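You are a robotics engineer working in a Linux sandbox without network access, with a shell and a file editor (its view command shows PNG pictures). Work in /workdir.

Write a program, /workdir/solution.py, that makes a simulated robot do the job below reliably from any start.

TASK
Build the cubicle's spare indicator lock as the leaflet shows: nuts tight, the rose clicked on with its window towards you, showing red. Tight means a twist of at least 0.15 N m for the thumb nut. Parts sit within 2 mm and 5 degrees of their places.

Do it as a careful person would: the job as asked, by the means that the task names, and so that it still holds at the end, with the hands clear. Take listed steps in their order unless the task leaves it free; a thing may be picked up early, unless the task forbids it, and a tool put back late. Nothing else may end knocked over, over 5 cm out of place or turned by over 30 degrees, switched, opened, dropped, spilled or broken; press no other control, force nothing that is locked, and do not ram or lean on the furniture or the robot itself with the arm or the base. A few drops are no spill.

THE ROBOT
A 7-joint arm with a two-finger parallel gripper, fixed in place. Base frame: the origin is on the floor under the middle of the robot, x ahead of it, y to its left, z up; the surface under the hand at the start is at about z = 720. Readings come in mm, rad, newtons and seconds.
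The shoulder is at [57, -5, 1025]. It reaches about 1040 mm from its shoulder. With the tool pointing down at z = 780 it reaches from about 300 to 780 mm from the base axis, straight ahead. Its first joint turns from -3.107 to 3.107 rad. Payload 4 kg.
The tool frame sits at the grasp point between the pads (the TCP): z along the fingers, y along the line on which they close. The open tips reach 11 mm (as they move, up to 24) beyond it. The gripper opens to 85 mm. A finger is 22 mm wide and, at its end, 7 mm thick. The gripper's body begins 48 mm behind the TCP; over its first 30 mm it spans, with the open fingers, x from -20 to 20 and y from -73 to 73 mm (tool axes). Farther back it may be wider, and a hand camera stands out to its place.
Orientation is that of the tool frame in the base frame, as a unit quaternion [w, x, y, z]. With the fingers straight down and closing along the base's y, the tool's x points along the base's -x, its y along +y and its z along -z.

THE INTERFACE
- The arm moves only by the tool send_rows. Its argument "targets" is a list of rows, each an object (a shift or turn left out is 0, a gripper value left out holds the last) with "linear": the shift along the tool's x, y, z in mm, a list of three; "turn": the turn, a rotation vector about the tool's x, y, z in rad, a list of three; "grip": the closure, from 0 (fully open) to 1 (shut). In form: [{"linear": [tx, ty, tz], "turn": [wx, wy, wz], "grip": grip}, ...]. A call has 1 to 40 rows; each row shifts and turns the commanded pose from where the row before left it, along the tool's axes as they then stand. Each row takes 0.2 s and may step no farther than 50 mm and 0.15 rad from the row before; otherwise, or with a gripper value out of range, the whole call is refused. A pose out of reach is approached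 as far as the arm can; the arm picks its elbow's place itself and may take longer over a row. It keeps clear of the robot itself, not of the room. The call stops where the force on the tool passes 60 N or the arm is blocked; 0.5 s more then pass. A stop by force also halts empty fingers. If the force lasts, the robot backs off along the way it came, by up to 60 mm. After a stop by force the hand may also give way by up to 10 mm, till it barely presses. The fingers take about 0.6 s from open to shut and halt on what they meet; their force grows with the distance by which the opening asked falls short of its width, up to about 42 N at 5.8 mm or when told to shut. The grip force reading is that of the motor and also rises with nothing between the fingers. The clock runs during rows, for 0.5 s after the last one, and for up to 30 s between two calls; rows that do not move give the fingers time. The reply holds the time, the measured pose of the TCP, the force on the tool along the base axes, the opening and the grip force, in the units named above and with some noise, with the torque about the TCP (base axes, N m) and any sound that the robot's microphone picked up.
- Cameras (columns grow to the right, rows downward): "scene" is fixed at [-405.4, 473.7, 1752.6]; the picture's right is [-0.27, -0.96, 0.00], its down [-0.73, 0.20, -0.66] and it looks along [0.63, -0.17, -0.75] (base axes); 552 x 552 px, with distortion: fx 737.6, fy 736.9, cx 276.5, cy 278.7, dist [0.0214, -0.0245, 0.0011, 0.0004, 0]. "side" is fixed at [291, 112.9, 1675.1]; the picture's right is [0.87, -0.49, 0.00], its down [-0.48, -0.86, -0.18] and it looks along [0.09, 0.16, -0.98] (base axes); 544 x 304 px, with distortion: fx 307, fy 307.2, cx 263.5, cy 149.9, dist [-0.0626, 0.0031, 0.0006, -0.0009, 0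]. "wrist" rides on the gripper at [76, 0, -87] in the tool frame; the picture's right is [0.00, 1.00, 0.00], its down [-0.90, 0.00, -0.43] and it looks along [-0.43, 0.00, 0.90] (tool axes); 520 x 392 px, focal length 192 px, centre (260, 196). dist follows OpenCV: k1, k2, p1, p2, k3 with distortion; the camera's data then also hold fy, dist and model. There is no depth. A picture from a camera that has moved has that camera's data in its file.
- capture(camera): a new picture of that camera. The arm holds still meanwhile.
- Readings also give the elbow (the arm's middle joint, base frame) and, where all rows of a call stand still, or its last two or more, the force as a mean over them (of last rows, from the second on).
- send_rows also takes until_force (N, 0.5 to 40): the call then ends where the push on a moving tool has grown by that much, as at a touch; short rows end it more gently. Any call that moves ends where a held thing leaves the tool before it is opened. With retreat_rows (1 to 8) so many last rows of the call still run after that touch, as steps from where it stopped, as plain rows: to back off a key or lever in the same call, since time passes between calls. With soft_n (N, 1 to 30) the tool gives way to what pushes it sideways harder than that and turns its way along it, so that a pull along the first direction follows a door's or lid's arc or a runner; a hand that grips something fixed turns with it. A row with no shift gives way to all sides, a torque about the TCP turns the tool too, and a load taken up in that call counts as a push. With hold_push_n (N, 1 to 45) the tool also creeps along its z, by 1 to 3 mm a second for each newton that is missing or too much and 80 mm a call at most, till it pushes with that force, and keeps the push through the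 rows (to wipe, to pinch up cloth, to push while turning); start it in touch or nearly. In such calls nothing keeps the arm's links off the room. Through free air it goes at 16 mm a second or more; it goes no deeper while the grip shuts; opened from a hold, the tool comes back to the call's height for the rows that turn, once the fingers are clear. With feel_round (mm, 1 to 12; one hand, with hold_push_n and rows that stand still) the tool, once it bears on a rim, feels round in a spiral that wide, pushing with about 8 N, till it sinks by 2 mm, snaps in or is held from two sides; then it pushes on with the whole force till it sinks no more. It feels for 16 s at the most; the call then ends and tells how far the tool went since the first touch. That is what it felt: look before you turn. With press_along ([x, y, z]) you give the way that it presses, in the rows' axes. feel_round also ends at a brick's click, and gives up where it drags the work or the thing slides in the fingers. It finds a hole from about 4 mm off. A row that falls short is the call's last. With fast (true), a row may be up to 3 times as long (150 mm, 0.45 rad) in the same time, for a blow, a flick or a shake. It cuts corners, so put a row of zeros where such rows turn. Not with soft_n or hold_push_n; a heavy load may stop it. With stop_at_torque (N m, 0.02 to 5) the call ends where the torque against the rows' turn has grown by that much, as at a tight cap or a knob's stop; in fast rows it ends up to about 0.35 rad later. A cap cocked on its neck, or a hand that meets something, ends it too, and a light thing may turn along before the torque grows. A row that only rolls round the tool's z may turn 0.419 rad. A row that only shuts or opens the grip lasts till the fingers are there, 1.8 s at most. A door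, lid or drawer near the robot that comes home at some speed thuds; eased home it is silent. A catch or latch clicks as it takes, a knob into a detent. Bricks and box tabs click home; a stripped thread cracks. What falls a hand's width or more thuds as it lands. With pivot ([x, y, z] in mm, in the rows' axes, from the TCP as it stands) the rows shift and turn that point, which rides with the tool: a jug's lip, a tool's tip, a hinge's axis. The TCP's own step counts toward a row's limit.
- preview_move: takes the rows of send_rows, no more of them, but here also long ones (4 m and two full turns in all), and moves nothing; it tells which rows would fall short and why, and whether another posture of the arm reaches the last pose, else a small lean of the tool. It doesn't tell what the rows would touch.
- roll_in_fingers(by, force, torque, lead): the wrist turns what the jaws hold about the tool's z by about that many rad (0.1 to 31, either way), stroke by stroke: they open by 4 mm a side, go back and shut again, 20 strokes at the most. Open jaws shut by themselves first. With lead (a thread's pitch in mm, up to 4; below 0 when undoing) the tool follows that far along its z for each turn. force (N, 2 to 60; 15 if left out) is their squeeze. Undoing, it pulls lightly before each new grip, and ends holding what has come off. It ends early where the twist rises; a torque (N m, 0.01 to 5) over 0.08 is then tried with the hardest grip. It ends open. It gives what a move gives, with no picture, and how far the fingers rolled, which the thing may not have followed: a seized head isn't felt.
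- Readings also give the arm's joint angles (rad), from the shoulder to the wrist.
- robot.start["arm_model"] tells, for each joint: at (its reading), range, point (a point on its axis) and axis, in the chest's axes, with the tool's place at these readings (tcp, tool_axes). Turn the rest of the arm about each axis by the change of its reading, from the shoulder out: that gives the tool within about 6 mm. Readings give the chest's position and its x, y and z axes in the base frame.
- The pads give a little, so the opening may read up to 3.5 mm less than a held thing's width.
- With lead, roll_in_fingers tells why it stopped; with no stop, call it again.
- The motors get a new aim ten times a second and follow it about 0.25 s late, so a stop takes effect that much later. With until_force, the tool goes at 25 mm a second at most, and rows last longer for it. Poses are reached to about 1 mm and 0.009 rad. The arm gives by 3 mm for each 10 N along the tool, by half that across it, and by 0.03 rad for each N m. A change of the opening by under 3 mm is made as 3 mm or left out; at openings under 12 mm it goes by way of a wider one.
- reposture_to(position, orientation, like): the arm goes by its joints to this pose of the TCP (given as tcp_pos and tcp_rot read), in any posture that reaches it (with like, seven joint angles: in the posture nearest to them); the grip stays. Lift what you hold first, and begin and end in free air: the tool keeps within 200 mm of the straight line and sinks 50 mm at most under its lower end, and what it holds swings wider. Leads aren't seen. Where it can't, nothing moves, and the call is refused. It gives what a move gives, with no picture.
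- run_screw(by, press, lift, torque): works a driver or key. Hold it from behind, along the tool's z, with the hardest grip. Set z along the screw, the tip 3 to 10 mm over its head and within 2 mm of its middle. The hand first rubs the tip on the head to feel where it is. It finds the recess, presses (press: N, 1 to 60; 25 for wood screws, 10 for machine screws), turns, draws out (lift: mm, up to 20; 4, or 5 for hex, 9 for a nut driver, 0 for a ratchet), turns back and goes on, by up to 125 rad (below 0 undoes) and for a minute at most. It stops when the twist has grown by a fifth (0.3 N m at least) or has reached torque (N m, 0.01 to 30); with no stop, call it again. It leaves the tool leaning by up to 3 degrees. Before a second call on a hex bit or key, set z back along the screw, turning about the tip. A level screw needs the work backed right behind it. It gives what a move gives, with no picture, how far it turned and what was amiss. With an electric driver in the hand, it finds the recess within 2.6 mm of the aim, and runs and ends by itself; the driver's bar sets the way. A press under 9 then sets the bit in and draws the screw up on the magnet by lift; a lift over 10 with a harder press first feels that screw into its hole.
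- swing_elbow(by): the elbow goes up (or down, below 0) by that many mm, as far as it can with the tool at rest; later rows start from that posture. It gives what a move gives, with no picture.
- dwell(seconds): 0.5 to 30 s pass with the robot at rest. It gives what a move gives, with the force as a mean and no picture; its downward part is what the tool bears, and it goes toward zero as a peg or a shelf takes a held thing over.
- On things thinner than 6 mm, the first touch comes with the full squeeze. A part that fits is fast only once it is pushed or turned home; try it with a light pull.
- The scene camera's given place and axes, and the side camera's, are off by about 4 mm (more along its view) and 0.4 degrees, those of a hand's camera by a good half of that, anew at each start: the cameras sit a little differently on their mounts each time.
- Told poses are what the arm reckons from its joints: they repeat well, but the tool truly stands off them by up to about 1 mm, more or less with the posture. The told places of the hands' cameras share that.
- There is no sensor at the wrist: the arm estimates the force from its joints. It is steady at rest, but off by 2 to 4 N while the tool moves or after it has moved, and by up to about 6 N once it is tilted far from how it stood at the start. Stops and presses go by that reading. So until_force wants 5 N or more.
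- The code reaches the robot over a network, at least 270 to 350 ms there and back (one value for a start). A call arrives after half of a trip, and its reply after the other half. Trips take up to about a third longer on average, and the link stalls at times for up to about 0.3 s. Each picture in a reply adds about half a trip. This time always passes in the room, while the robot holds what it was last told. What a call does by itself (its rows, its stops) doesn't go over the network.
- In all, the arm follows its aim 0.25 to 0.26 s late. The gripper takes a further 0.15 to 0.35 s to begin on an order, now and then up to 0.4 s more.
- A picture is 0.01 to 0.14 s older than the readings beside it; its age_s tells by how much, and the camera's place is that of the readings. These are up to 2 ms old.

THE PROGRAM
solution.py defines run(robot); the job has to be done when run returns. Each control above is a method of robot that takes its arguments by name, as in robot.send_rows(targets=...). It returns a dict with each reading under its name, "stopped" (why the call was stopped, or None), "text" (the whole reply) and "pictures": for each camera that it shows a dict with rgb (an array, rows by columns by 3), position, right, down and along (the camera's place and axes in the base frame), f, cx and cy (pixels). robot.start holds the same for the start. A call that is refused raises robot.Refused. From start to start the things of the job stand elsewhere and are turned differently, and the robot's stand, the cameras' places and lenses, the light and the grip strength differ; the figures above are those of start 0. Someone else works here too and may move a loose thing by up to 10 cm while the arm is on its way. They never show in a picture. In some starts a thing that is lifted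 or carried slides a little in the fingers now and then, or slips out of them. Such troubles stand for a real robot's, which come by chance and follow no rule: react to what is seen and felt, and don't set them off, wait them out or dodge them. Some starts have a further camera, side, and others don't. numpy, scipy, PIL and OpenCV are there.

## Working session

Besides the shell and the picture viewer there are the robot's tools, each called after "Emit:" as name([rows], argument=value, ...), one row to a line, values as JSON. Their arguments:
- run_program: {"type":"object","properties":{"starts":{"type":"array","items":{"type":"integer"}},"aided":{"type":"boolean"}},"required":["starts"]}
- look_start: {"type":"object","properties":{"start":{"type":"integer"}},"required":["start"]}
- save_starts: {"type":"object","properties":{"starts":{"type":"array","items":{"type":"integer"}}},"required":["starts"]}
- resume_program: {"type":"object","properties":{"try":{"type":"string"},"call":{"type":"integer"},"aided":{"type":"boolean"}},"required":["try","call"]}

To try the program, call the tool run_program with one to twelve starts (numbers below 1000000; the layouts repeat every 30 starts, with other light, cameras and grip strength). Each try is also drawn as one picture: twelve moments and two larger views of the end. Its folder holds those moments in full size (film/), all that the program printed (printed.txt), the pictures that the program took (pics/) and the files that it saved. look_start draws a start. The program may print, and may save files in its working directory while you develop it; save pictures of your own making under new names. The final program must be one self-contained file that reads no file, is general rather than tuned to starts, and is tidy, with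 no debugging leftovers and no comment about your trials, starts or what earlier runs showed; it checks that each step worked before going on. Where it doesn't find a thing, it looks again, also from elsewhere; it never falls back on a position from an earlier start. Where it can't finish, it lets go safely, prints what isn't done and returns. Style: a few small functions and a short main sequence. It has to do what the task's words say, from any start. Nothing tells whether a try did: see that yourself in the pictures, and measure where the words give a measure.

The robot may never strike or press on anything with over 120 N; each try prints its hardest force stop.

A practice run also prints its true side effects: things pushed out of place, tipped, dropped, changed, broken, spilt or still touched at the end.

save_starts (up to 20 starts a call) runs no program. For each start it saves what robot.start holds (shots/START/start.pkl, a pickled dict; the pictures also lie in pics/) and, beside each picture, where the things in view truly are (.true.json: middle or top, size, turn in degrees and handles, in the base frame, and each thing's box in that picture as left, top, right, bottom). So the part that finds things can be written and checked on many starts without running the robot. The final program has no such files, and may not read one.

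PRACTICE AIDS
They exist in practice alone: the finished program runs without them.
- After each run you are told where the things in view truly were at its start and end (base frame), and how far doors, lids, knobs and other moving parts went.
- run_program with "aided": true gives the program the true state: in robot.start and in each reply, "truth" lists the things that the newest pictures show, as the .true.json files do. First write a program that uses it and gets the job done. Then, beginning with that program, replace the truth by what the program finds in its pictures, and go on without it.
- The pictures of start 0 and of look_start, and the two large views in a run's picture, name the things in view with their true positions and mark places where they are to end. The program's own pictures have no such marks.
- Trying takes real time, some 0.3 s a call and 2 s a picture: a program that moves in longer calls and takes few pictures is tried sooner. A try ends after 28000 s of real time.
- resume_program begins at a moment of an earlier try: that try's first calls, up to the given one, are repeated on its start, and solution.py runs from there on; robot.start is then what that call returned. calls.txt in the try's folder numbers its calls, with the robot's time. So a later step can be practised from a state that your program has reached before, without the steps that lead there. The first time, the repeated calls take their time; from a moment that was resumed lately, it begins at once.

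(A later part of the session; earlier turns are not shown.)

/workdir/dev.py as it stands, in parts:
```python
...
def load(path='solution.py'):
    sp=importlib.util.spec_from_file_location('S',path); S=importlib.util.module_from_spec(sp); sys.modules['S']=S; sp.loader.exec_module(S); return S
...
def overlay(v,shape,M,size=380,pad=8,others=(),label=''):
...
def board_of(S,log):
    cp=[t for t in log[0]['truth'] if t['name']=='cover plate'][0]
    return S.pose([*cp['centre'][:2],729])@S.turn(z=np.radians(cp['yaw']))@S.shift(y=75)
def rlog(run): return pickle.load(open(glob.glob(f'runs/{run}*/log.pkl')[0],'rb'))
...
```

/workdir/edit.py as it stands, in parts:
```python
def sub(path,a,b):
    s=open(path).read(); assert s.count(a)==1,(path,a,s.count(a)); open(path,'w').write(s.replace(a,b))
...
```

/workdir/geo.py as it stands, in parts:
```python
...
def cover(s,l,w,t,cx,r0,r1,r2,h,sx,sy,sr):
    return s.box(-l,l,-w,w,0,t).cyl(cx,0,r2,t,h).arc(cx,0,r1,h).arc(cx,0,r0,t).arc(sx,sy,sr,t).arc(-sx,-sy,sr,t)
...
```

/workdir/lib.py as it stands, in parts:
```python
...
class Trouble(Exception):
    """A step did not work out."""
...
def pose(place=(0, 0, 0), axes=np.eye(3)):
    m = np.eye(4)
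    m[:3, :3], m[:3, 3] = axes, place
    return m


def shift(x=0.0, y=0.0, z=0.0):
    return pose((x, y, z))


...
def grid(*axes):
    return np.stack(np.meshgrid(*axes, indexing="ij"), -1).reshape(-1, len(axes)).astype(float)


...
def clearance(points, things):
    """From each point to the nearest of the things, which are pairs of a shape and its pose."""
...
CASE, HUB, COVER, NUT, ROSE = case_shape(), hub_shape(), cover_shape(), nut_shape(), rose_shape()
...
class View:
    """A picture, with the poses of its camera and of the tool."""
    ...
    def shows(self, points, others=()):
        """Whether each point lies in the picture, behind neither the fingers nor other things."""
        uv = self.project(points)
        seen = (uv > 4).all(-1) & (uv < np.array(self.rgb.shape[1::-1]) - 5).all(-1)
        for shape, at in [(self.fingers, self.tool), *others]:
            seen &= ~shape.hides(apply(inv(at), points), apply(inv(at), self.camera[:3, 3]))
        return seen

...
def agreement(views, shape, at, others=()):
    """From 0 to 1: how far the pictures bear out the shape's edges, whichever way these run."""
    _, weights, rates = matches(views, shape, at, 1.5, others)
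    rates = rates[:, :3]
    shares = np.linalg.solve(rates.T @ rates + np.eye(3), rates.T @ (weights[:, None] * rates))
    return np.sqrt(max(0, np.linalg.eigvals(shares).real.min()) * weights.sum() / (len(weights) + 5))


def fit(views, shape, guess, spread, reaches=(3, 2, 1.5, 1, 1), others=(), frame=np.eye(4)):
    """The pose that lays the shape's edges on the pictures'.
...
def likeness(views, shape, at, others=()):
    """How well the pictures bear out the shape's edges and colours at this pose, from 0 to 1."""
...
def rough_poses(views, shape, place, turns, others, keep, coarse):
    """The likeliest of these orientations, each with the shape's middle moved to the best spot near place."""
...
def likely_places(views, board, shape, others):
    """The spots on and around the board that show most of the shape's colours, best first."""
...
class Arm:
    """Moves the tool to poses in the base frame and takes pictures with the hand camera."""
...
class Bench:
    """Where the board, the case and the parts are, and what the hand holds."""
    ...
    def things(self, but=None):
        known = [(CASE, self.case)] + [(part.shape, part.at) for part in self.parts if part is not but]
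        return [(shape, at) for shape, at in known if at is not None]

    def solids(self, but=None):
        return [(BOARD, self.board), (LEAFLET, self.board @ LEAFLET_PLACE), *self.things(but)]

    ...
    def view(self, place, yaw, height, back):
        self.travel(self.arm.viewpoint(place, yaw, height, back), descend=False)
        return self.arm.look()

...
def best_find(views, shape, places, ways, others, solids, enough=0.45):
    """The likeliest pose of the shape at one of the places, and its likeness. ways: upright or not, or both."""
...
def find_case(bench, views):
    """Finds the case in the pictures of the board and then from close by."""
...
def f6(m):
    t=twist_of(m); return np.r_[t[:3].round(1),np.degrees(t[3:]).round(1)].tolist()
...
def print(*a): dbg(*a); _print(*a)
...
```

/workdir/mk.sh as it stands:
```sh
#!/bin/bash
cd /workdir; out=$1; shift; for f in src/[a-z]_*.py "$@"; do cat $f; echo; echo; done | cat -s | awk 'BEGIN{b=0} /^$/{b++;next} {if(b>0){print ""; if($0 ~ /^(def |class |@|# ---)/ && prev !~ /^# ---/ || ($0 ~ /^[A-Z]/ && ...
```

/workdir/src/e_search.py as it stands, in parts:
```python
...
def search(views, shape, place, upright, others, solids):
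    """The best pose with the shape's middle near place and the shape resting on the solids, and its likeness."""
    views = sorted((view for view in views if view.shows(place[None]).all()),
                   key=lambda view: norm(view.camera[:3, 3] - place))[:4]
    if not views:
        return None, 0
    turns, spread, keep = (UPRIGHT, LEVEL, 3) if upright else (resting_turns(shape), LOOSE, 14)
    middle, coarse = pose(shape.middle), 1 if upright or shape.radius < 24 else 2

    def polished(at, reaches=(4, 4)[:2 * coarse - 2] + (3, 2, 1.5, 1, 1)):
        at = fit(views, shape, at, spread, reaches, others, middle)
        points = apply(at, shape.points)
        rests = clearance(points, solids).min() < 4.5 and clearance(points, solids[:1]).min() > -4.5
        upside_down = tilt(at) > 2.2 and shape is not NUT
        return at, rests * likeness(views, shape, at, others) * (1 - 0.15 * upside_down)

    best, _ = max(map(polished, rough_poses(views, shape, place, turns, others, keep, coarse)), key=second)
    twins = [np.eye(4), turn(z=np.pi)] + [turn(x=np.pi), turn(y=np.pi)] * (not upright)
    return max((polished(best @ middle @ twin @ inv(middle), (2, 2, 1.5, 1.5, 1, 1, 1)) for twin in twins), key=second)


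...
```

```bash
cd /workdir && cat src/f_arm.py src/g_bench.py
```

```text
# ---------------------------------------------------------------- the arm

class Arm:
    """Moves the tool to poses in the base frame and takes pictures with the hand camera."""

    def __init__(self, robot):
        self.robot, self.reading = robot, robot.start
        self.mount, self.offset, self.snaps = TOLD_MOUNT, np.zeros(3), 0
        self.aim = self.tool
        model = robot.start["arm_model"]
        first, shoulder, _, elbow, _, wrist, _ = np.array(model["point"])
        self.shoulder = np.add(robot.start["chest position"], (*first[:2], shoulder[2]))
        self.upper, self.fore, self.hand = norm(elbow - shoulder), norm(wrist - elbow), norm(model["tcp"] - wrist)
        self.span = self.upper + self.fore - 7

    @property
    def tool(self):
        w, x, y, z = self.reading["tcp_rot"]
        return pose(self.reading["tcp_pos"] + self.offset, Rotation.from_quat([x, y, z, w]).as_matrix())

    @property
    def gap(self):
        return self.reading["finger_gap"]

    def bearing(self, at):
        return np.arctan2(at[..., 1, 3] - self.shoulder[1], at[..., 0, 3] - self.shoulder[0])

    def wrist(self, at):
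        """From the shoulder to the wrist, with the tool at this pose."""
        return at[..., :3, 3] - self.hand * at[..., :3, 2] - self.shoulder

    def bend(self, poses):
        """The angle between the forearm and the tool at each pose, with the elbow up."""
        wrist = self.wrist(poses)
        far, out = norm(wrist, axis=-1), norm(wrist[..., :2], axis=-1)
        corner = np.arccos(((far ** 2 + self.fore ** 2 - self.upper ** 2) / (2 * far * self.fore)).clip(-1, 1))
        pitch = np.arctan2(wrist[..., 2], out) - corner
        outward = (poses[..., :2, 2] * wrist[..., :2]).sum(-1) / out
        return np.arccos((np.cos(pitch) * outward + np.sin(pitch) * poses[..., 2, 2]).clip(-1, 1))

    def strain(self, poses):
        """How awkward each pose of the tool is for the arm; infinite where it can't be taken."""
        lean, wrist = np.pi - tilt(poses), self.wrist(poses)
        beyond = (norm(wrist, axis=-1) - self.span).clip(0) / self.hand
        cramped = (330 - norm(wrist[..., :2], axis=-1)).clip(0) / 100
        rolled = (abs(wrap(heading(poses) - self.bearing(poses))) - 2.3).clip(0)
        cost = 0.3 * lean + 0.6 * lean ** 2 + 12 * beyond + 2 * cramped ** 2 + 0.8 * rolled ** 2
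        return np.where((lean < 0.95) & (beyond < 0.08) & (cramped < 0.75) & (self.bend(poses) < 1.9), cost, np.inf)

    def reaching(self, target, pivot):
        """The least tilt about pivot that brings the target within reach."""
        bearing = self.bearing(target)
        for angle in np.arange(0, 0.9, 0.005):
            lean = pose(pivot) @ turn(angle * np.sin(bearing), -angle * np.cos(bearing)) @ pose(-pivot)
            if norm(self.wrist(lean @ target)) < self.span:
                break
        return lean

    def lean_and_roll(self, at):
        """The tool's lean from straight down, and its roll from facing away from the robot."""
        axis = np.cross((0, 0, -1.0), at[:3, 2])
        lean = axis / (norm(axis) + 1e-12) * np.arctan2(norm(axis), -at[2, 2])
        return lean, wrap(heading(spin(-lean) @ at[:3, :3]) - self.bearing(at))

    def path(self, start, end, step):
        """Poses along a straight line, rolling the way that keeps the wrist off its stops."""
        (lean0, roll0), (lean1, roll1) = self.lean_and_roll(start), self.lean_and_roll(end)
        roll, joint = wrap(roll1 - roll0), self.reading["joint angles"][6]
        if abs(roll) > 0.3:
            roll = wrap(joint + roll) - joint
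        sweep, way = roll + wrap(self.bearing(end) - self.bearing(start)), (end - start)[:3, 3]
        count = int(max(norm(way) / step, (abs(sweep) + norm(lean1 - lean0)) / 0.145)) + 1
        return np.array([pose(start[:3, 3] + t * way, spin(lean0 + t * (lean1 - lean0)))
                         @ turn(z=roll0 + self.bearing(start) + t * sweep) @ DOWN for t in np.arange(count + 1) / count])

    def call(self, control, **arguments):
        """Returns why the call was stopped, or None."""
        try:
            self.reading = getattr(self.robot, control)(**arguments)
        except self.robot.Refused as refusal:
            raise Trouble(f"{control} was refused: {refusal}") from refusal
        self.snaps += any("heard" in line and "snap" in line for line in self.reading["text"].splitlines())
        return self.reading["stopped"]

    def move(self, *targets, step=45, **options):
        """Goes through the targets. Returns why that ended early, or None."""
        rows, stopped = [], None
        for start, end in zip((self.aim, *targets), targets):
            poses = self.path(start, end, step)
            rows += [{"linear": m[:3, 3].tolist(), "turn": spin_of(m).tolist()} for m in inv(poses[:-1]) @ poses[1:]]
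        while rows and not stopped:
            rows, stopped = rows[40:], self.call("send_rows", targets=rows[:40], **options)
            if not stopped and "out of reach" in self.reading["text"]:
                stopped = "out of reach"
        self.aim = self.tool if stopped else targets[-1]
        return stopped

    def go(self, *targets, step=45):
        """A move that nothing should stop."""
        stopped = self.move(*targets, step=step)
        if stopped:
            raise Trouble(f"the move ended early: {stopped}")
        if np.greater(apart(self.aim, self.tool), (2.5, 0.025)).any():
            dbg("    resync", f6(inv(self.aim) @ self.tool))  #DBG
            self.aim = self.tool

    def settle(self, target, within=0.35):
        """Goes to the target and comes at it again until the joints' friction leaves it close."""
        away = pose(-3 * target[:3, 2] - 2 * self.wrist(target) / self.span) @ target
        self.go(target, step=15)
        for turns in range(8):
            error = (target - self.tool)[:3, 3]
            dbg("    settle", error.round(2))  #DBG
            if norm(error * (1, 1, 0.4)) < within + 0.04 * turns:
                break
            self.aim = pose(-error * max(0.4, 0.85 / (1 + turns))) @ self.aim
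            self.go(away, away, away, target)

    def press(self, push, **options):
        """Presses straight down, and eases off again."""
        stopped = self.call("send_rows", targets=[{}] * 8, hold_push_n=push, press_along=(-self.tool[2, :3]).tolist(), **options)
        dbg("    pressed", push, options, self.reading["force"], stopped, [l for l in self.reading["text"].split("\n") if "went" in l])  #DBG
        give = 0.62 * max(0, self.reading["force"][2] - 2) * (not stopped)
        self.aim = shift(z=-give) @ self.tool
        self.move(self.tool, step=3)
        dbg("    eased", self.reading["force"], f6(inv(self.aim) @ self.tool))  #DBG

    def open_to(self, gap):
        self.call("send_rows", targets=[{"grip": float(np.clip(1 - gap / 85, 0, 1))}])

    def look(self):
        picture = self.robot.capture(camera="wrist")["pictures"]["wrist"]
        view = View(picture, self.mount, self.gap)
        drift = 0.4 * (view.tool - self.tool)[:3, 3]
        self.offset, self.aim = self.offset + drift, pose(drift) @ self.aim
        return view

    def viewpoint(self, place, yaw, height, back):
        """A pose of the tool so high over place and so far back from it, with the camera on the side of yaw."""
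        target = pose(place) @ turn(z=yaw) @ shift(-back, 0, height) @ DOWN
        return self.reaching(shift(z=10) @ target, place) @ target

    def twisted(self):
        joints = self.reading["joint angles"]
        return abs(joints[2]) > 1.3 or abs(joints[4]) > 1.4 or joints[5] < 0

    def untwist(self, target):
        """Goes to the target by the joints, ending with the elbow up and the wrist bent down."""
        x, y, z, w = Rotation.from_matrix(target[:3, :3]).as_quat()
        like = [self.bearing(target), 0.6, 0, 1.4, 0, 1.1, self.lean_and_roll(target)[1]]
        stopped = self.call("reposture_to", position=(target[:3, 3] - self.offset).tolist(),
                            orientation=[w, x, y, z], like=np.array(like).tolist())
        self.aim = self.tool
        if stopped:
            raise Trouble(f"the change of posture ended early: {stopped}")
# ---------------------------------------------------------------- knowing where things are

class Bench:
    """Where the board, the case and the parts are, and what the hand holds."""

    def __init__(self, arm):
        self.arm, self.parts = arm, lock_parts()
        self.board, self.case, self.case_lost = None, None, False
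        self.load = self.grasp = None  # the part held, and the tool's pose on it

    def things(self, but=None):
        known = [(CASE, self.case)] + [(part.shape, part.at) for part in self.parts if part is not but]
        return [(shape, at) for shape, at in known if at is not None]

    def solids(self, but=None):
        return [(BOARD, self.board), (LEAFLET, self.board @ LEAFLET_PLACE), *self.things(but)]

    def seat(self, part):
        return self.case @ shift(*part.seat)

    def over_case(self, part):
        return (abs(apply(inv(self.case) @ part.at, part.shape.middle)[:2]) < (88, 46)).all()

    def home(self):
        return self.arm.viewpoint(apply(self.board, (0, -25, 0)), heading(self.board) + np.pi / 2, 273, 4)

    def travel(self, target, descend=True):
        """Goes up, across and down to the target, keeping the hand and its load clear."""
        arm, points = self.arm, hand_points(round(self.arm.gap))
        if self.load:
            points = np.vstack([points, apply(inv(self.grasp), self.load.shape.points[::5])])
        for height in self.board[2, 3] + np.arange(32, 300, 8):
            ends = [shift(z=max(0, height - apply(at, points)[:, 2].min())) @ at for at in (arm.aim, target)]
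            up, over, down = (arm.reaching(at, at[:3, 3]) @ at for at in (*ends, target))
            if clearance(apply(arm.path(up, over, 12), points).reshape(-1, 3), self.solids()).min() > 10:
                break
        arm.go(up, up, over, *[over, down] * descend, step=25 if self.load else 45)

    def go_home(self):
        """Takes the hand high over the board, with the arm in a plain posture."""
        with suppress(Trouble):
            self.travel(self.home())
        if self.arm.twisted() or apart(self.arm.tool, self.home())[0] > 10:
            self.arm.untwist(self.home())

    def view(self, place, yaw, height, back):
        self.travel(self.arm.viewpoint(place, yaw, height, back), descend=False)
        return self.arm.look()

    def views_round(self, place, count):
        """Close pictures of place while the tool makes half a turn over it."""
        arm = self.arm
        first = wrap(heading(arm.tool) - arm.bearing(pose(place))).clip(-2.8, 2.8)
        first = first if abs(first) > 0.4 else 0.4
        yaws = arm.bearing(pose(place)) + first - np.sign(first) * np.linspace(0, np.pi, count)
        return [self.view(place, yaw, 52, 0) for yaw in yaws]

    def move_case(self, at):
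        for part in self.parts:
            if part.fitted:
                part.at = levelled(at) @ inv(self.case) @ part.at
        self.case = levelled(at)

    def track_case(self, views, hiding=()):
        """Brings the case's pose up to date, by the cover once that is on."""
        cover = self.parts[3]
        shape, known = (COVER, self.seat(cover)) if cover.fitted else (CASE, self.case)
        others = [thing for thing in (*self.things(), *hiding) if thing[0] is not shape]
        guesses = [known @ shift(*way) for way in grid((0, -3, 3), (0, -3, 3))]
        at, score = best_fit(views, shape, guesses, [5, 5, 0.5 if len(views) > 1 else 0.02, 0.001, 0.001, 0.1], others)
        dbg("  case", len(views), f6(inv(known) @ at), round(score, 2), round(agreement(views, shape, known, others), 2))  #DBG
        self.case_lost = score < (0.22 if len(views) > 1 else 0.12)
        if self.case_lost:
            raise Trouble("the case is not where it was")
        if len(views) > 1 or score > agreement(views, shape, known, others) + 0.18:
            self.move_case(shift(z=self.case[2, 3] - at[2, 3]) @ at if self.parts[0].fitted else at)


def find_board(bench):
    """Finds the board with the room's cameras, and then from above it."""
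    arm, pictures = bench.arm, bench.arm.robot.start["pictures"]
    for sideways in 0, 250, -250, 0:
        found = [at for at in (board_in(picture, BOARD_HEIGHT) for picture in pictures.values()) if at is not None]
        if found:
            break
        arm.go(shift(450, sideways, BOARD_HEIGHT + 330) @ DOWN)
        pictures = {name: arm.robot.capture(camera=name)["pictures"][name] for name in pictures}
    else:
        raise Trouble("the work board is not to be seen")
    bench.board = found[0]
    bench.go_home()
    closer = board_in(arm.robot.capture(camera="wrist")["pictures"]["wrist"], BOARD_HEIGHT)
    if closer is not None:
        bench.board = closer


def overview(bench):
    """Pictures of all of the board and the table around it, from two sides."""
    spots = [(u, 0) for u in (-280, -120, 40, 200)] + [(u, np.pi) for u in (280, 120, -40, -200)]
    return [bench.view(apply(bench.board, (u, -20, 0)), heading(bench.board) + yaw, 103, 38) for u, yaw in spots]


def best_find(views, shape, places, ways, others, solids, enough=0.45):
    """The likeliest pose of the shape at one of the places, and its likeness. ways: upright or not, or both."""
    best = None, 0
    for place, upright in product(places, ways):
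        if best[1] < enough:
            at, score = search(views, shape, place, upright, others, solids)
            best = max(best, (at, score * (1 if upright else 0.9)), key=second)
    return best


def find_case(bench, views):
    """Finds the case in the pictures of the board and then from close by."""
    places = islice(likely_places(views, bench.board, CASE, ()), 3)
    at, score = best_find(views, CASE, places, [True], (), bench.solids()[:1])
    dbg("rough case", at is not None and f6(inv(bench.board) @ at), round(score, 2))  #DBG
    if score < 0.1:
        raise Trouble("the case is not to be seen")
    reversed_under_cover = bench.parts[3].fitted and at[:, 0] @ bench.case[:, 0] < 0
    bench.move_case(at @ turn(z=np.pi * reversed_under_cover))


def calibrate(bench):
    """Measures how the hand camera sits, on the flat cover, and then finds everything."""
    arm, cover, views = bench.arm, bench.parts[3], overview(bench)
    find_case(bench, views)
    places = (place + (0, 0, 6) for place in islice(likely_places(views, bench.board, cover.shape, bench.things()), 2))
    at, score = best_find(views, cover.shape, places, [True], bench.things(), bench.solids())
    if score < 0.15:
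        raise Trouble("the cover is not to be seen")
    close, over = [], shift(*at[:3, 3] + (0, 0, 55)) @ turn(z=arm.bearing(at) + np.pi / 2)
    for yaw, lean in (np.pi, 0), (-2.2, 0), (-1.1, 0), (0, 0), (0, 0.45):
        bench.travel(over @ turn(y=lean) @ turn(z=yaw) @ DOWN @ shift(x=-30))
        close.append(arm.look())
    at, mount = fit_mount(close, cover.shape, levelled(at))
    dbg("mount", f6(inv(TOLD_MOUNT) @ mount), "cover", f6(at), round(score, 2), np.round([agreement([v], cover.shape, at) for v in close], 2))  #DBG
    if min(agreement([view], cover.shape, at) for view in close) < 0.35:
        raise Trouble("the pictures of the cover do not agree")
    arm.mount, cover.at = mount, at
    for view in views:
        view.camera = view.tool @ mount
    find_case(bench, views)
    bench.track_case(bench.views_round(apply(bench.case, CASE.middle), 2))
    board = shift(z=bench.case[2, 3] - bench.board[2, 3]) @ bench.board
    guesses = [board @ shift(*way) for way in grid((-4, 4), (-7, -2.5, 2.5, 7))]
    bench.board, score = best_fit(views, BOARD, guesses, [9, 9, 0.01, 1e-4, 1e-4, 0.05])
    dbg("board", f6(bench.board), f6(inv(board) @ bench.board), round(score, 2), "case", f6(inv(bench.board) @ bench.case))  #DBG
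    identify(bench, views)


def identify(bench, views):
    """Finds the loose parts in the pictures: first where they were, then standing, then lying anyhow."""
    loose = [bench.parts[i] for i in (3, 6, 4, 5, 1, 7, 2, 0) if not bench.parts[i].fitted]
    for part in loose:
        if part.at is not None:
            at = fit(views, part.shape, part.at, [2, 2, 1, 0.02, 0.02, 0.05], others=bench.things(part))
            part.at = at if likeness(views, part.shape, at, bench.things(part)) > part.certain else None
    for ways in [True], [True, False]:
        for part in loose:
            if part.at is None:
                places = likely_places(views, bench.board, part.shape, bench.things())
                places = islice((place for place in places if all(norm(place - decoy) > 25 for decoy in part.decoys)), 7)
                at, score = best_find(views, part.shape, places, ways, bench.things(), bench.solids(), part.certain + 0.06)
                dbg("  find", part.name, len(ways), round(score, 2), at is not None and f6(inv(bench.board) @ at))  #DBG
                part.at = at if score > part.certain - 0.1 * (False in ways) else None


def survey(bench, part):
    """Looks over everything again; for the wanted part on the case as well."""
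    dropped = bench.arm.tool[:3, 3]
    bench.arm.open_to(85)
    views = overview(bench)
    try:
        bench.track_case(views)
    except Trouble:
        find_case(bench, views)
    close = bench.views_round(apply(bench.case, CASE.middle), 3)
    bench.track_case(close)
    identify(bench, views)
    if part.at is None or likeness(views, part.shape, part.at, bench.things(part)) < part.certain - 0.05:
        places = apply(bench.case, grid(np.arange(-80, 81, 20), np.arange(-40, 41, 20), [24 + part.shape.middle[2]]))
        places = sorted(places, key=lambda place: norm(place - dropped))
        taken = [apply(at, shape.middle) for shape, at in bench.things(part) if shape is part.shape]
        places = [place for place in places if all(norm((place - other)[:2]) > 22 for other in taken)]
        at, score = best_find(close, part.shape, places, [True, False], bench.things(part), bench.solids(part), 0.42)
        dbg("  on case", round(score, 2), at is not None and f6(inv(bench.case) @ at))  #DBG
        part.at = at if score > part.certain else part.at
    if part.at is None:
        part.decoys = ()
        raise Trouble(f"the {part.name} is not to be seen")


def seated(bench, part):
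    """Whether the part lies in its seat; a nut, anywhere along its stud."""
    offset = twist_of(inv(bench.seat(part)) @ part.at)
    if part.shape is NUT:
        return norm(offset[:2]) < 2.5 and offset[2] < 2.5 and tilt(part.at) < 0.15
    play = 4 if part.shape is COVER else 1.8  # the cover comes down only on its studs, and then hides the case
    return norm(offset[:2]) < play and abs(offset[2]) < 1.9 and norm(offset[3:5]) < 0.08 and abs(offset[5]) < 0.065


def examine(bench, part):
    """Finds the part's pose from close by, or forgets where it is if it isn't there. Returns the pictures."""
    place = apply(part.at, part.shape.middle)
    views = bench.views_round(place, 3)
    if bench.over_case(part):
        bench.track_case(views)
        guesses = [shift(z=z) @ bench.seat(part) for z in (-6, -3, 0, 3, 6)]
        part.at, score = best_fit(views, part.shape, guesses, [2, 2, 2, 0.05, 0.05, 0.1], bench.things(part))
        dbg("  sits", part.name, f6(inv(bench.seat(part)) @ part.at), round(score, 2), round(likeness(views, part.shape, part.at, bench.things(part)), 2))  #DBG
        if seated(bench, part) and likeness(views, part.shape, part.at, bench.things(part)) > 0.27:
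            return views
    scene = [place], [True, False], bench.things(part), bench.solids(part)
    at, score = best_find(views, part.shape, *scene, enough=0.53)
    rival = {NUT: HUB, HUB: NUT}.get(part.shape)
    dbg("  examine", part.name, round(score, 2), at is not None and f6(inv(bench.board) @ at))  #DBG
    if score < 0.28 or rival and score < 0.45 and best_find(views, rival, *scene)[1] > score + 0.06:
        part.at, part.decoys = None, (*part.decoys, place)
        raise Trouble(f"the {part.name} is not where it was")
    at = at @ shift(z=12) @ DOWN if part.shape is NUT and tilt(at) > np.pi / 2 else at
    level = fit(views, part.shape, levelled(at), [3, 3, 3, 0.001, 0.001, 0.1], (1.5, 1, 1), bench.things(part))
    part.at, part.decoys = level if tilt(at) < 0.06 else at, ()
    return views
```

```bash
cd /workdir && cat src/h_plan.py src/i_steps.py; cat tail.py fault.py show.sh
```

```text
# ---------------------------------------------------------------- choosing how to grip and where to put

@dataclass
class Plan:
    grasp: np.ndarray  # the tool's pose in the part's frame
    width: float
    room: float  # between the fingers and the nearest thing
    goal: np.ndarray
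    seats: bool  # whether the goal is the part's seat, or only a better place to take it from


def free_spots(bench, part, near):
    """A few empty places on the board, handy for the arm and near the given one."""
    spots = apply(bench.board, grid(np.arange(-240, 241, 20), np.arange(-95, 66, 20), [0]))
    cost = abs(norm((spots - bench.arm.shoulder)[:, :2], axis=1) - 540) + 0.3 * norm(spots - near, axis=1)
    patch, chosen = grid(*[np.linspace(-1, 1, 15) * (part.shape.radius + 22)] * 2, [3]), []
    for spot in spots[np.argsort(cost)]:
        if all(norm(spot - other) > 70 for other in chosen) and clearance(spot + patch, bench.solids(part)).min() > 2.5:
            chosen.append(spot)
    return chosen[:3]


def laid_at(spot, shape, axes):
    """The pose, turned like axes, in which the shape's middle is over the spot and its lowest point on it."""
    return pose(spot - (*(axes @ shape.middle)[:2], (shape.points @ axes[2]).min()), axes)


def destinations(bench, part):
    """Sets of goals, each with a penalty: the seat, or a free spot with the part more or less righted."""
    spots, lean = free_spots(bench, part, part.at[:3, 3]), tilt(part.at)
    if lean < 0.12:
        yield [bench.seat(part) @ turn(z=yaw) for yaw in round_about(12 if part.shape is NUT else 1)], 0
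    axis = np.cross(part.at[:3, 2], (0, 0, 1)) / (np.sin(lean) + 1e-9)
    for left, penalty in (0, 2.5), (0.5 * (part.shape is NUT), 3), (lean - 1.75, 5), (lean, 7):
        if spots and 0 <= left <= lean:
            turns = spin(np.outer(round_about(12), (0, 0, 1))) @ spin(axis * (lean - left)) @ part.at[:3, :3]
            goals = [laid_at(spot, part.shape, axes) for spot in spots for axes in turns]
            yield [goal for goal in goals if left < 0.9 or goal[:2, 2] @ goal[:2, 3] < 0], penalty


def choose_plan(bench, part):
    """The handiest grip and goal with which the hand stays clear of everything."""
    grasps, widths, costs = part.grasps
    costs, solids, options = costs + bench.arm.strain(part.at @ grasps), bench.solids(part), []
    for goals, penalty in destinations(bench, part):
        strains = np.array([bench.arm.strain(goal @ grasps) for goal in goals])
        totals = costs + strains.min(0) + (penalty or np.where(tilt(grasps) > np.pi - 0.45, 0, np.inf))
        options += [(totals[i], i, goals[strains[:, i].argmin()], not penalty) for i in np.flatnonzero(np.isfinite(totals))]
    best, least = None, np.inf
    for cost, i, goal, seats in sorted(options, key=lambda option: option[0]):
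        if cost >= least:
            break
        points = apply(grasps[i], hand_points(widths[i] + 0.8, widths[i] + 4.5))
        if part.shape.distance(points).min() > 0:
            ends = np.array([part.at, shift(z=seats * (part.slack - 0.5)) @ goal])
            room = clearance(apply(ends, points).reshape(-1, 3), solids).min()
            if room > 0.5 and cost + 0.25 * max(0, 3 - room) < least:
                best, least = Plan(grasps[i], widths[i], room, goal, seats), cost + 0.25 * max(0, 3 - room)
    if best is None:
        raise Trouble(f"there is no way to grip the {part.name}")
    dbg(f"  plan {part.name} cost {least:.2f} seats {best.seats} room {best.room:.1f} w {best.width} grasp", best.grasp[:3, 3].round(1), f"lean {180 - np.degrees(tilt(best.grasp)):.0f}", "tool lean/roll", [np.degrees(np.r_[norm(l), r]).round().tolist() for l, r in (bench.arm.lean_and_roll(m @ best.grasp) for m in (part.at, best.goal))])  #DBG
    return best
# ---------------------------------------------------------------- the steps

def pick(bench, part, plan):
    arm, others = bench.arm, bench.things(part)
    arm.open_to(plan.width + min(10, 4.5 + plan.room))
    bench.travel(part.at @ plan.grasp @ shift(z=-30))
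    views = [arm.look()]
    at = fit(views, part.shape, part.at, [3, 3, 0.05, 0.003, 0.003, 0.05], others=others, frame=plan.grasp)
    dbg("  pregrasp", f6(inv(part.at @ plan.grasp) @ at @ plan.grasp), round(likeness(views, part.shape, at, others), 2))  #DBG
    if likeness(views, part.shape, at, others) < 0.22 or apart(at @ plan.grasp, part.at @ plan.grasp)[0] > 2:
        raise Trouble(f"the {part.name} is no longer where it was")
    at = part.at
    target = at @ plan.grasp
    target = arm.reaching(target, apply(target, (0, 0, 18))) @ target
    arm.settle(target @ shift(z=-16), 0.7)
    if arm.move(target, step=4, until_force=8):
        raise Trouble(f"the fingers met something beside the {part.name}")
    arm.open_to(0)
    dbg("  gripped", arm.gap, arm.reading["finger_force"], f6(inv(at @ plan.grasp) @ arm.tool))  #DBG
    if not -3.5 < arm.gap - plan.width < 2:
        raise Trouble(f"the fingers did not close on the {part.name} as planned")
    if not (plan.seats and bench.over_case(part)):
        part.refuge = at if plan.seats else plan.goal
    along_pads = twist_of(inv(at @ plan.grasp) @ arm.tool) * (1, 0, 1, 0, 1, 0)
    bench.load, bench.grasp, part.at, part.fast = part, plan.grasp @ twist(along_pads), None, False
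    arm.go(shift(z=20) @ arm.aim, step=8)


def measure_load(bench, view):
    """Measures how the part sits in the fingers. Returns whether it is still where it was gripped."""
    shape, guess = bench.load.shape, view.tool @ inv(bench.grasp)
    firm = fit([view], shape, guess, [1.5, 0.3, 0.05, 0.005, 0.005, 0.05], frame=bench.grasp)
    slips = [guess @ bench.grasp @ twist(way) @ inv(bench.grasp)
             for way in np.vstack([np.eye(6), -np.eye(6)])[[0, 2, 5, 6, 8, 11]] * (3, 0, 3, 0, 0, 0.15)]
    fits = [fit([view], shape, slip, [3, 0.3, 3, 0.005, 0.08, 0.15], frame=bench.grasp) for slip in slips]
    slid = max(fits, key=lambda at: agreement([view], shape, at))
    scores = [agreement([view], shape, at) for at in (firm, slid)]
    dbg("  held", bench.arm.gap, *[f"{f6(inv(view.tool) @ at @ bench.grasp)} {s:.2f}" for at, s in zip((firm, slid), scores)], true_held(bench, view))  #DBG
    held = apart(firm, guess)[0] < 1.3 and scores[0] > max(0.14, 0.7 * scores[1])
    bench.grasp = inv(blend(guess, firm) if held else slid) @ view.tool
    return held


def lower(bench, goal, depth):
    """Takes the load straight down to the goal, or until it bears on something."""
    arm, target = bench.arm, goal @ bench.grasp
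    target = arm.reaching(shift(z=depth) @ target, goal[:3, 3]) @ target
    arm.settle(shift(z=depth + 2) @ target)
    stopped = arm.move(shift(z=-3) @ target, step=1, until_force=7)
    dbg("  lowered", f6(inv(goal) @ arm.tool @ inv(bench.grasp)), arm.reading["force"], bool(stopped))  #DBG


def release(bench):
    """Opens the fingers as far as there is room, and draws them back."""
    arm, part = bench.arm, bench.load
    arm.go(arm.tool)
    part.at, bench.load = arm.tool @ inv(bench.grasp), None
    room = clearance(apply(arm.tool, hand_points(round(arm.gap) + 5) + (0, 0, -4)), bench.solids(part)).min()
    arm.open_to(arm.gap + 5 + np.clip(2 * room - 2, 0, 5))
    arm.move(arm.aim @ shift(z=-10), step=3)
    arm.go(arm.aim @ shift(z=-15), step=8)


def set_down(bench, goal):
    bench.travel(shift(z=18) @ goal @ bench.grasp)
    lower(bench, shift(z=-4) @ goal, 12)
    release(bench)


def click_on(arm, part):
    """Presses the part home. Returns whether it was heard to click."""
    snaps = arm.snaps
    for options in {}, {"feel_round": 3}:
        if not part.fast:
            arm.press(30, **options)
            part.fast = arm.snaps > snaps
    return part.fast


def insert(bench, part, turned):
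    """Takes the part into its seat, turned from it as given, and lets go of it there."""
    arm = bench.arm

    def height():
        dbg("    at", f6(inv(bench.seat(part) @ turned) @ arm.tool @ inv(bench.grasp)))  #DBG
        return (inv(bench.seat(part)) @ arm.tool @ inv(bench.grasp))[2, 3]
    for reach in 1.5, 2, 3:
        hover = shift(z=part.depth + 12) @ bench.seat(part) @ turned @ bench.grasp
        arm.go(hover, step=8) if reach > 1.5 else bench.travel(hover)
        view = arm.look()
        if not measure_load(bench, view):
            raise Trouble(f"the {part.name} has slid in the fingers")
        bench.track_case([view], [(part.shape, view.tool @ inv(bench.grasp))])
        lower(bench, bench.seat(part) @ turned, part.depth)
        if height() > part.slack:
            arm.press(8, feel_round=reach)
        if height() < part.slack and (part.shape is not ROSE or click_on(arm, part)):
            return release(bench)
    raise Trouble(f"the {part.name} does not go in")


def tighten(bench, part):
    arm, place = bench.arm, apply(bench.seat(part), (0, 0, tip_depth(20) - 1))

    def astride():
        target = pose(place) @ turn(z=heading(arm.tool)) @ DOWN
        return arm.reaching(target, place - (0, 0, 16)) @ target
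    arm.open_to(31)
    bench.travel(shift(z=18) @ astride())
    if part.fast:  # it jammed on the way down
        arm.settle(astride(), 0.6)
        arm.call("roll_in_fingers", by=-3, force=30, lead=-1)
        arm.aim = arm.tool
    for _ in range(6):
        arm.settle(astride(), 0.6)
        stopped = arm.call("roll_in_fingers", by=15, force=20, torque=0.3, lead=1)
        arm.aim = arm.tool
        dbg("  rolled", f6(inv(astride()) @ arm.tool), arm.reading.get("fingers rolled"), stopped, arm.reading["time"])  #DBG
        if stopped:
            break
    part.fast = "twist" in (stopped or "")
    arm.go(shift(z=25) @ arm.aim, step=8)


def let_go(bench):
    """Puts down what the hand still holds, and takes the hand clear."""
    arm = bench.arm
    for _ in range(2):
        with suppress(Trouble):
            if bench.load and arm.gap > 5:
                set_down(bench, bench.load.refuge)
    with suppress(Trouble):
        bench.load = None
        arm.open_to(arm.gap + 5)
        arm.move(shift(z=25) @ arm.aim, step=8)
        if arm.twisted() and bench.board is not None:
            bench.go_home()


def fit_part(bench, part):
    """Looks at the part and brings it a step nearer to being fitted. Returns whether it was."""
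    if part.at is None or bench.case_lost:
        survey(bench, part)
    bench.arm.open_to(85)
    views = examine(bench, part)
    if not seated(bench, part) or part.shape is ROSE and not part.fast:
        plan = choose_plan(bench, part)
        pick(bench, part, plan)
        insert(bench, part, inv(bench.seat(part)) @ plan.goal) if plan.seats else set_down(bench, plan.goal)
    elif part.shape is NUT and not (part.fast and (inv(bench.seat(part)) @ part.at)[2, 3] < -4.5):
        tighten(bench, part)
    else:
        part.fitted = True
        bench.track_case(views)
    return part.fitted


def find_things(bench):
    find_board(bench)
    calibrate(bench)
    return True


def persist(tries, step, bench, *arguments):
    """Repeats a step until it is done. Returns whether it is."""
    for _ in range(tries):
        dbg("==", [a.name for a in arguments], "t", bench.arm.reading["time"], "call", bench.arm.robot.n)  #DBG
        try:
            if step(bench, *arguments):
                return True
        except Trouble as trouble:
            print(f"Trouble: {trouble}.")
            let_go(bench)
    return False


def run(robot):
    bench = Bench(Arm(robot))
    if persist(4, find_things, bench):
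        all(persist(16, fit_part, bench, part) for part in bench.parts)
        with suppress(Trouble):
            bench.go_home()
    missing = [part.name for part in bench.parts if not part.fitted]
    print(f"Not fitted: {', '.join(missing)}." if missing else "The lock is assembled.")
import pickle, sys as _sys, time as _time
LOG=[]; CALLS=[]
def f6(m):
    t=twist_of(m); return np.r_[t[:3].round(1),np.degrees(t[3:]).round(1)].tolist()
_OUT=[]
def dbg(*a): _OUT.append(' '.join(map(str,a)))
_print=print
def print(*a): dbg(*a); _print(*a)
def true_held(b,v):
    tr=LOG[-1]['truth']
    if not tr: return ''
    w=b.load.name.split()[-1]; off={'block':(-3,0,-6.5),'hub':(-6,0,-9.5),'bar':(0,0,-7),'cover':(0,0,-2.5),'nut':(0,0,-6),'disc':(0,0,-9),'rose':(0,0,-7)}[w]
    ts=[t for t in tr if w in t['name']]
    if not ts: return 'unseen'
    at=v.tool@inv(b.grasp); c=apply(at,-np.array(off)); t=min(ts,key=lambda t:norm(c-t['centre']))
    return f"true {((t['centre']-c-(b.bias if hasattr(b,'bias') else 0))@v.tool[:3,:3]).round(1).tolist()} T{t['tilt']}"
class Spy:
    def __init__(s,r): s.r=r; s.start=r.start; s.n=0; s.Refused=r.Refused; s.last=r.start
    def __getattr__(s,k):
        def f(**kw):
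            r=getattr(s.r,k)(**kw); s.n+=1
            if k=='capture':
                fr=_sys._getframe(1); names=[]
                while fr and len(names)<5: names.append(fr.f_code.co_name); fr=fr.f_back
                b=BENCH[0]
                LOG.append(dict(n=s.n,tag=names,pic=r['pictures'][kw['camera']],reading={k:x for k,x in s.last.items() if k not in('pictures','truth')},truth=r.get('truth'),mount=b.arm.mount,board=b.board,case=b.case,load=b.load and b.load.name,grasp=b.grasp,parts={p.name:(p.at,p.fitted) for p in b.parts}))
            else:
                s.last=r; CALLS.append((s.n,k,{a:x for a,x in kw.items() if a!='targets'},len(kw.get('targets',())),{a:x for a,x in r.items() if a not in('pictures','truth','text')}))
                odd=[l for l in r['text'].split('\n') if 'heard' in l or 'out of reach' in l]
                st=r.get('stopped')
                if odd or st and 'as much as was asked' not in st and 'twist at' not in st: dbg('   !call',s.n,k,r.get('time'),r.get('tcp_pos'),r.get('finger_gap'),(st or '').split('; the commanded')[0][:170],odd)
            return r
        return f
BENCH=[None]
_init=Bench.__init__
def _i(self,arm): _init(self,arm); BENCH[0]=self
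Bench.__init__=_i
_run=run
def run(robot):
    t=_time.time(); c=_time.process_time()
    try: _run(Spy(robot))
    finally:
        open('dbg.txt','w').write('\n'.join(_OUT)+'\n'); pickle.dump(LOG,open('log.pkl','wb')); pickle.dump(CALLS,open('calls.pkl','wb')); print('real',round(_time.time()-t),'cpu',round(_time.process_time()-c),'pics',len(LOG))
_id=identify
def identify(b,views):
    tr=LOG[-1]['truth']
    if tr and not hasattr(b,'bias'):
        t=[t for t in tr if 'case' in t['name']]
        if t: b.bias=t[0]['centre']-apply(b.case,(0,0,21)); dbg('bias',b.bias.round(1))
    _id(b,views)
import random as _random
_travel=Bench.travel
FAULT=dict(left={})
def _tr(b,target,descend=True):
    if b.load and _sys._getframe(1).f_code.co_name=='insert':
        rng=FAULT.setdefault('rng',_random.Random(int(abs(b.arm.robot.start['tcp_pos'][0])*100)+SEED))
        n=FAULT['left'].get(b.load.name,0); FAULT['left'][b.load.name]=n+1
        if n==0 and rng.random()<PROB.get(b.load.name.split()[-1],PROB['*']):
            arm=b.arm; go=arm.go; t=rng.uniform(*SPAN)
            def part_way(up,_,over,*rest,step):
                del arm.go
                p=arm.path(up,over,4); mid=p[int(t*(len(p)-1))]
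                arm.go(up,up,mid,step=step); dbg('  DROP',b.load.name,round(t,2),f6(inv(b.board)@arm.tool@inv(b.grasp)))
                arm.open_to(arm.gap+25); arm.open_to(0); raise Trouble('dropped on purpose')
            arm.go=part_way
    _travel(b,target,descend)
Bench.travel=_tr
#!/bin/bash
grep -v "settle" runs/$1*/dbg.txt -h | sed -e 's/-0\.0\b/0/g; s/\b0\.0\b/0/g; s/\.0\b//g; s/, / /g; s/tool lean.roll//; s/the tool went since the first touch//; s/stopped in row [0-9]*: //; s/send_rows//; s/click block/block/; s/crank hub/hub/; s/latch bar/bar/; s/the twist at the wrist rose to the torque asked for/TWIST/; s/it sank and bears again or is held from two sides/SANK/'
```

```bash
cd /workdir && cat t27.py dev.py; ls runs; cat edit.py
```

```text
from dev import *
import time,sys
S=load('lib.py'); np.set_printoptions(precision=1,suppress=True,linewidth=200); inv=S.inv; norm=S.norm
class R: pass
S.dbg=lambda *a: out.append(a)
def sets():
    for run in '015_start50 015_start82 015_start47 013_start33 015_start36 015_start31 013_start52 012_start35'.split():
        L=rlog(run); ov=[x for x in L if 'overview' in x['tag']][:8]; yield run,L[1]['board'],ov,board_of(S,[x for x in L if x['truth'] and any('cover' in t['name'] for t in x['truth'])]),[x for x in L if x['tag'][1]=='calibrate']
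    for s,log in logs(): yield s,board_of(S,log)@S.shift(4,-4,0),[r for r in log if r['tag']=='sv'],board_of(S,log),None
for i,(run,board,ov,B,cal) in enumerate(sets()):
    if i%2!=int(sys.argv[1]): continue
    r=R(); r.start=pickle.load(open('shots/0/start.pkl','rb')); b=S.Bench(S.Arm(r)); out=[]; b.board=board; t0=time.time()
    views=[S.View(x['pic']) for x in ov]; S.find_case(b,views); s0=out.pop()[-1]
    pl=[p+(0,0,6) for p in S.islice(S.likely_places(views,b.board,S.COVER,b.things()),2)]
    at,sc=S.best_find(views,S.COVER,pl,[True],b.things(),b.solids()); msg=''
    if cal:
        close=[S.View(x['pic']) for x in cal]; a2,m=S.fit_mount(close,S.COVER,S.levelled(at)); msg=[round(S.agreement([v],S.COVER,a2),2) for v in close]
    print(run,'case',s0,np.array(f6(inv(B)@b.case))[[0,1,5]],'place',S.apply(inv(B),pl[0])[:2]-(0,-75),'cover',round(sc,2),np.array(f6(inv(B@S.shift(0,-75,8))@at))[[0,1,2,5]],*map(float,msg),f'{time.time()-t0:.0f}s',flush=True)
import pickle, sys, importlib.util
import numpy as np, cv2
from crops import grid
def load(path='solution.py'):
    sp=importlib.util.spec_from_file_location('S',path); S=importlib.util.module_from_spec(sp); sys.modules['S']=S; sp.loader.exec_module(S); return S
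def f6(m):
    from scipy.spatial.transform import Rotation
    return np.r_[m[:3,3].round(2),np.degrees(Rotation.from_matrix(m[:3,:3]).as_rotvec()).round(2)].tolist()
def bright(im): return (255*(im/max(50,np.percentile(im,99.5))).clip(0,1)**.65).astype(np.uint8)
def overlay(v,shape,M,size=380,pad=8,others=(),label=''):
    near,uv,n,seen=(a[0] for a in v.outline(shape,M[None],others))
    if not seen.any(): return np.zeros((10,10,3),np.uint8)
    uv,n=uv[seen],n[seen]; d,w=v.nearest_edges(uv,n,1)
    lo=(uv.min(0)-pad).astype(int).clip(0); hi=(uv.max(0)+pad).astype(int)
    im=bright(v.rgb[lo[1]:hi[1],lo[0]:hi[0],::-1]); s=size/max(im.shape[:2])
    im=cv2.resize(im,None,fx=s,fy=s,interpolation=cv2.INTER_CUBIC)
    for q,dd,ww in zip(uv,d,w): cv2.circle(im,tuple((((q-lo+.5)*s-.5)*16).astype(int)),16,(0,255,0) if abs(dd)<.7 and ww>.3 else (0,0,255),-1,cv2.LINE_AA,4)
    cv2.putText(im,label,(3,14),0,.45,(0,255,255),1)
    return im
import glob
def logs(pat='runs/01[01]_start*/log.pkl'):
    for f in sorted(glob.glob(pat),key=lambda f:int(f.split('start')[1].split('/')[0])):
        yield int(f.split('start')[1].split('/')[0]),pickle.load(open(f,'rb'))
OFF={'click block':(-3,0,-6.5),'crank hub':(-6,0,-9.5),'sliding latch bar':(0,0,-7),'cover plate':(0,0,-2.5),'thumb nut':(0,0,-6),'red and blue indicator disc':(0,0,-9),'window rose':(0,0,-7)}
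def board_of(S,log):
    cp=[t for t in log[0]['truth'] if t['name']=='cover plate'][0]
    return S.pose([*cp['centre'][:2],729])@S.turn(z=np.radians(cp['yaw']))@S.shift(y=75)
def rlog(run): return pickle.load(open(glob.glob(f'runs/{run}*/log.pkl')[0],'rb'))
def view_of(S,r): return S.View(r['pic'],r['mount'],r['reading']['finger_gap'])
def true_of(r,word): return [(t['centre'],t['yaw'],t['tilt']) for t in r['truth'] or [] if word in t['name']]
003_start3
004_start10
005_start10
006_start6
007_start23
008_start23
009_start23
010_start20
010_start3
011_start0
011_start1
011_start11
011_start12
011_start17
011_start19
011_start2
011_start24
011_start26
011_start4
011_start6
011_start8
012_start35
013_start33
013_start52
014_start33
015_start31
015_start32
015_start36
015_start47
015_start50
015_start82
def sub(path,a,b):
    s=open(path).read(); assert s.count(a)==1,(path,a,s.count(a)); open(path,'w').write(s.replace(a,b))
def between(path,a,b,new):
    s=open(path).read(); i=s.index(a); j=s.index(b,i) if b else len(s); open(path,'w').write(s[:i]+new+s[j:])
```

```bash
cd /workdir && export OMP_NUM_THREADS=1 OPENBLAS_NUM_THREADS=1 && cat > t28.py <<'E'
from dev import *
S=load('lib.py'); np.set_printoptions(precision=1,suppress=True,linewidth=200); inv=S.inv; norm=S.norm
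class R: pass
S.dbg=lambda *a: None
L=rlog('015_start50'); ov=[x for x in L if 'overview' in x['tag']][:8]; board=L[1]['board']; B=board_of(S,[x for x in L if x['truth'] and any('cover' in t['name'] for t in x['truth'])])
r=R(); r.start=pickle.load(open('shots/0/start.pkl','rb')); b=S.Bench(S.Arm(r)); b.board=board
views=[S.View(x['pic']) for x in ov]; S.find_case(b,views)
pl=[p+(0,0,6) for p in S.islice(S.likely_places(views,b.board,S.COVER,b.things()),2)]
T=B@S.shift(0,-75,8)
place=pl[0]
vs=sorted((view for view in views if view.shows(place[None]).all()),key=lambda view: norm(view.camera[:3, 3] - place))[:4]
for at in S.rough_poses(vs,S.COVER,place,S.UPRIGHT,b.things(),8,1):
    a2=S.fit(vs,S.COVER,at,S.LEVEL,others=b.things(),frame=S.pose(S.COVER.middle))
    print(f6(inv(T)@at),f6(inv(T)@a2),S.likeness(vs,S.COVER,a2,b.things()))
a2=S.fit(vs,S.COVER,T,S.LEVEL,(4,4,3,2,1.5,1,1),others=b.things()); print(f6(inv(T)@a2),S.likeness(vs,S.COVER,a2,b.things()),S.agreement(vs,S.COVER,a2))
print(f6(inv(S.TOLD_MOUNT)@L[-1]['mount']))
cv2.imwrite('v/a.png',grid([overlay(v,S.COVER,a2,size=500) for v in vs],2))
E
timeout 300 python3 -u t28.py
```

```text
[-1.19, 0.55, 2.5, 0.0, 0.0, 1.0] [-0.4, 1.75, 3.75, 0.15, -0.32, 1.02] 0.3797985789997212
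[-2.6, 1.97, 2.5, -0.0, -0.0, -179.0] [-0.55, 2.49, 3.92, 0.71, -0.1, -179.75] 0.30630704214925975
[-8.26, -12.18, 2.5, 0.0, 0.0, -59.0] [-7.78, -11.57, 2.77, -0.11, -0.05, -58.23] 0.10236486427453566
[-1.19, -7.93, 2.5, 0.0, 0.0, -31.0] [-1.89, -8.24, 1.07, 0.45, 0.4, -30.76] 0.11474698518474816
[-19.57, -9.35, 2.5, -0.0, -0.0, -123.0] [-20.48, -9.6, 2.7, 0.27, 0.14, -123.59] 0.09043186300720585
[-1.19, 9.04, 2.5, 0.0, 0.0, 29.0] [-1.68, 8.65, 1.91, -0.09, -0.27, 28.95] 0.09374622317369966
[-8.26, 10.45, -2.0, 0.0, 0.0, 61.0] [-8.2, 10.62, -2.02, 0.07, -0.08, 60.26] 0.08188124409429413
[-13.92, -12.18, 2.5, 0.0, 0.0, -87.0] [-14.21, -12.6, 1.76, -0.15, 0.54, -87.62] 0.08273792938938407
[-0.29, 2.09, 3.75, 0.28, -0.3, 0.65] 0.42616422165079726 0.4354339218726112
[2.54, -2.05, 3.32, -0.01, -0.12, 0.16]
```

```bash
cd /workdir && export OMP_NUM_THREADS=1 OPENBLAS_NUM_THREADS=1 && python3 - <<'E'
from edit import *
sub('src/e_search.py','''        rests = clearance(points, solids).min() < 4.5 and clearance(points, solids[:1]).min() > -4.5
''','''        rests = not solids or clearance(points, solids).min() < 4.5 and clearance(points, solids[:1]).min() > -4.5
''')
sub('src/e_search.py','''the shape resting on the solids, and its likeness''','''the shape resting on any solids given, and its likeness''')
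sub('src/g_bench.py','''best_find(views, CASE, places, [True], (), bench.solids()[:1])''','''best_find(views, CASE, places, [True], (), ())''')
sub('src/g_bench.py','''best_find(views, cover.shape, places, [True], bench.things(), bench.solids())''','''best_find(views, cover.shape, places, [True], bench.things(), ())''')
sub('t27.py','b.things(),b.solids())','b.things(),())')
E
./mk.sh lib.py tail.py; (timeout 550 python3 -u t27.py 0 > /tmp/a0 & timeout 550 python3 -u t27.py 1 > /tmp/a1; wait); cat /tmp/a0 /tmp/a1
```

```text
015_start50 case 0.35 [-0.3 48.   0.4] place [ 4.5 -2.3] cover 0.44 [-0.3  2.4  3.9  0.4] 0.61 0.61 0.69 0.61 0.61 16s
015_start47 case 0.41 [ 0.8 50.4  0.1] place [ 6.7 -1.3] cover 0.48 [ 0.6 -0.   1.3  0.1] 0.55 0.51 0.65 0.72 0.46 10s
015_start36 case 0.33 [-2.4 50.5  0.5] place [ 5.9 -3.4] cover 0.36 [-2.1 -0.8 -2.2 -0.1] 0.65 0.62 0.65 0.68 0.59 12s
013_start52 case 0.31 [ 0.3 52.6 -0.2] place [ 5.5 -1.1] cover 0.32 [-0.7 -1.6 -6.3 -0.1] 0.6 0.67 0.68 0.69 0.6 12s
0 case 0.2 [-2.  49.9  2. ] place [-2. -1.] cover 0.22 [ 1.8 -1.6 -7.8  1.3] 14s
2 case 0.25 [-2.2 50.4  1.5] place [ 7. -4.] cover 0.29 [ 0.4 -0.9 -1.   1.4] 12s
4 case 0.31 [ 1.3 49.5  0.4] place [10. -4.] cover 0.46 [ 0.9  1.2 -0.8  0. ] 10s
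8 case 0.37 [ 2.  47.9  0.4] place [13. -4.] cover 0.47 [ 2.1 -1.1 -2.  -0.5] 11s
12 case 0.25 [-0.8 48.5  0.6] place [ 4. -1.] cover 0.28 [-3.8 -0.3 -3.4  1.6] 12s
19 case 0.19 [ 0.  49.6  2. ] place [ 7. -4.] cover 0.25 [ 0.4  0.5 -4.3  0.9] 11s
24 case 0.22 [-0.7 48.9  0.4] place [ 4. -4.] cover 0.33 [-0.2  1.5 -1.6 -0.4] 14s
015_start82 case 0.3 [ 1.9 51.9  0.9] place [ 9.5 -1.3] cover 0.31 [ 2.1  1.5 -4.   1.6] 0.59 0.67 0.71 0.68 0.61 16s
013_start33 case 0.39 [-0.8 50.  -0.1] place [ 6.7 -1.3] cover 0.4 [-0.9 -1.2 -5.1 -0.1] 0.59 0.7 0.68 0.67 0.57 10s
015_start31 case 0.31 [-2.7 49.9  0.8] place [ 8.  -3.9] cover 0.4 [-2.1 -2.5 -0.   0.3] 0.61 0.64 0.65 0.62 0.51 13s
012_start35 case 0.41 [-1.6 50.7  0.1] place [ 6.7 -2. ] cover 0.37 [-1.8  0.5 -4.5  0.9] 0.65 0.76 0.8 0.75 0.64 11s
1 case 0.3 [-0.2 48.9 -0.1] place [ 7. -4.] cover 0.43 [-0.1 -1.8  0.2 -0.1] 13s
3 case 0.21 [-1.7 48.6 -0.2] place [ 7. -4.] cover 0.38 [ 0.3 -0.8 -4.2  0.5] 14s
6 case 0.19 [-0.5 47.6  2. ] place [10. -4.] cover 0.26 [-0.9 -3.6 -1.4 -0. ] 12s
11 case 0.27 [ 1.2 49.7 -0.2] place [ 4. -1.] cover 0.3 [-1.1  2.7 -0.7  0.2] 11s
17 case 0.19 [-1.7 50.5  1.8] place [10. -1.] cover 0.25 [-0.4  1.2 -0.3  2.3] 11s
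20 case 0.32 [ 1.1 50.1  0.9] place [10. -1.] cover 0.43 [ 1.5  2.1 -6.4 -0.1] 14s
26 case 0.31 [-0.3 47.6  0.5] place [ 7. -4.] cover 0.36 [ 2.1 -0.1 -1.6  0.3] 13s
```

```bash
cd /workdir && python3 - <<'E'
from edit import *
sub('src/g_bench.py','''    if score < 0.15:
        raise Trouble("the cover is not''','''    if score < 0.13:
        raise Trouble("the cover is not''')
E
./mk.sh lib.py tail.py; cp lib.py solution.py; rm -rf src_016; cp -r src src_016; python3 -c "import ast;ast.parse(open('solution.py').read())"; python3 -m pyflakes solution.py 2>&1 | head
```

```text
python3.13: No module named pyflakes
```

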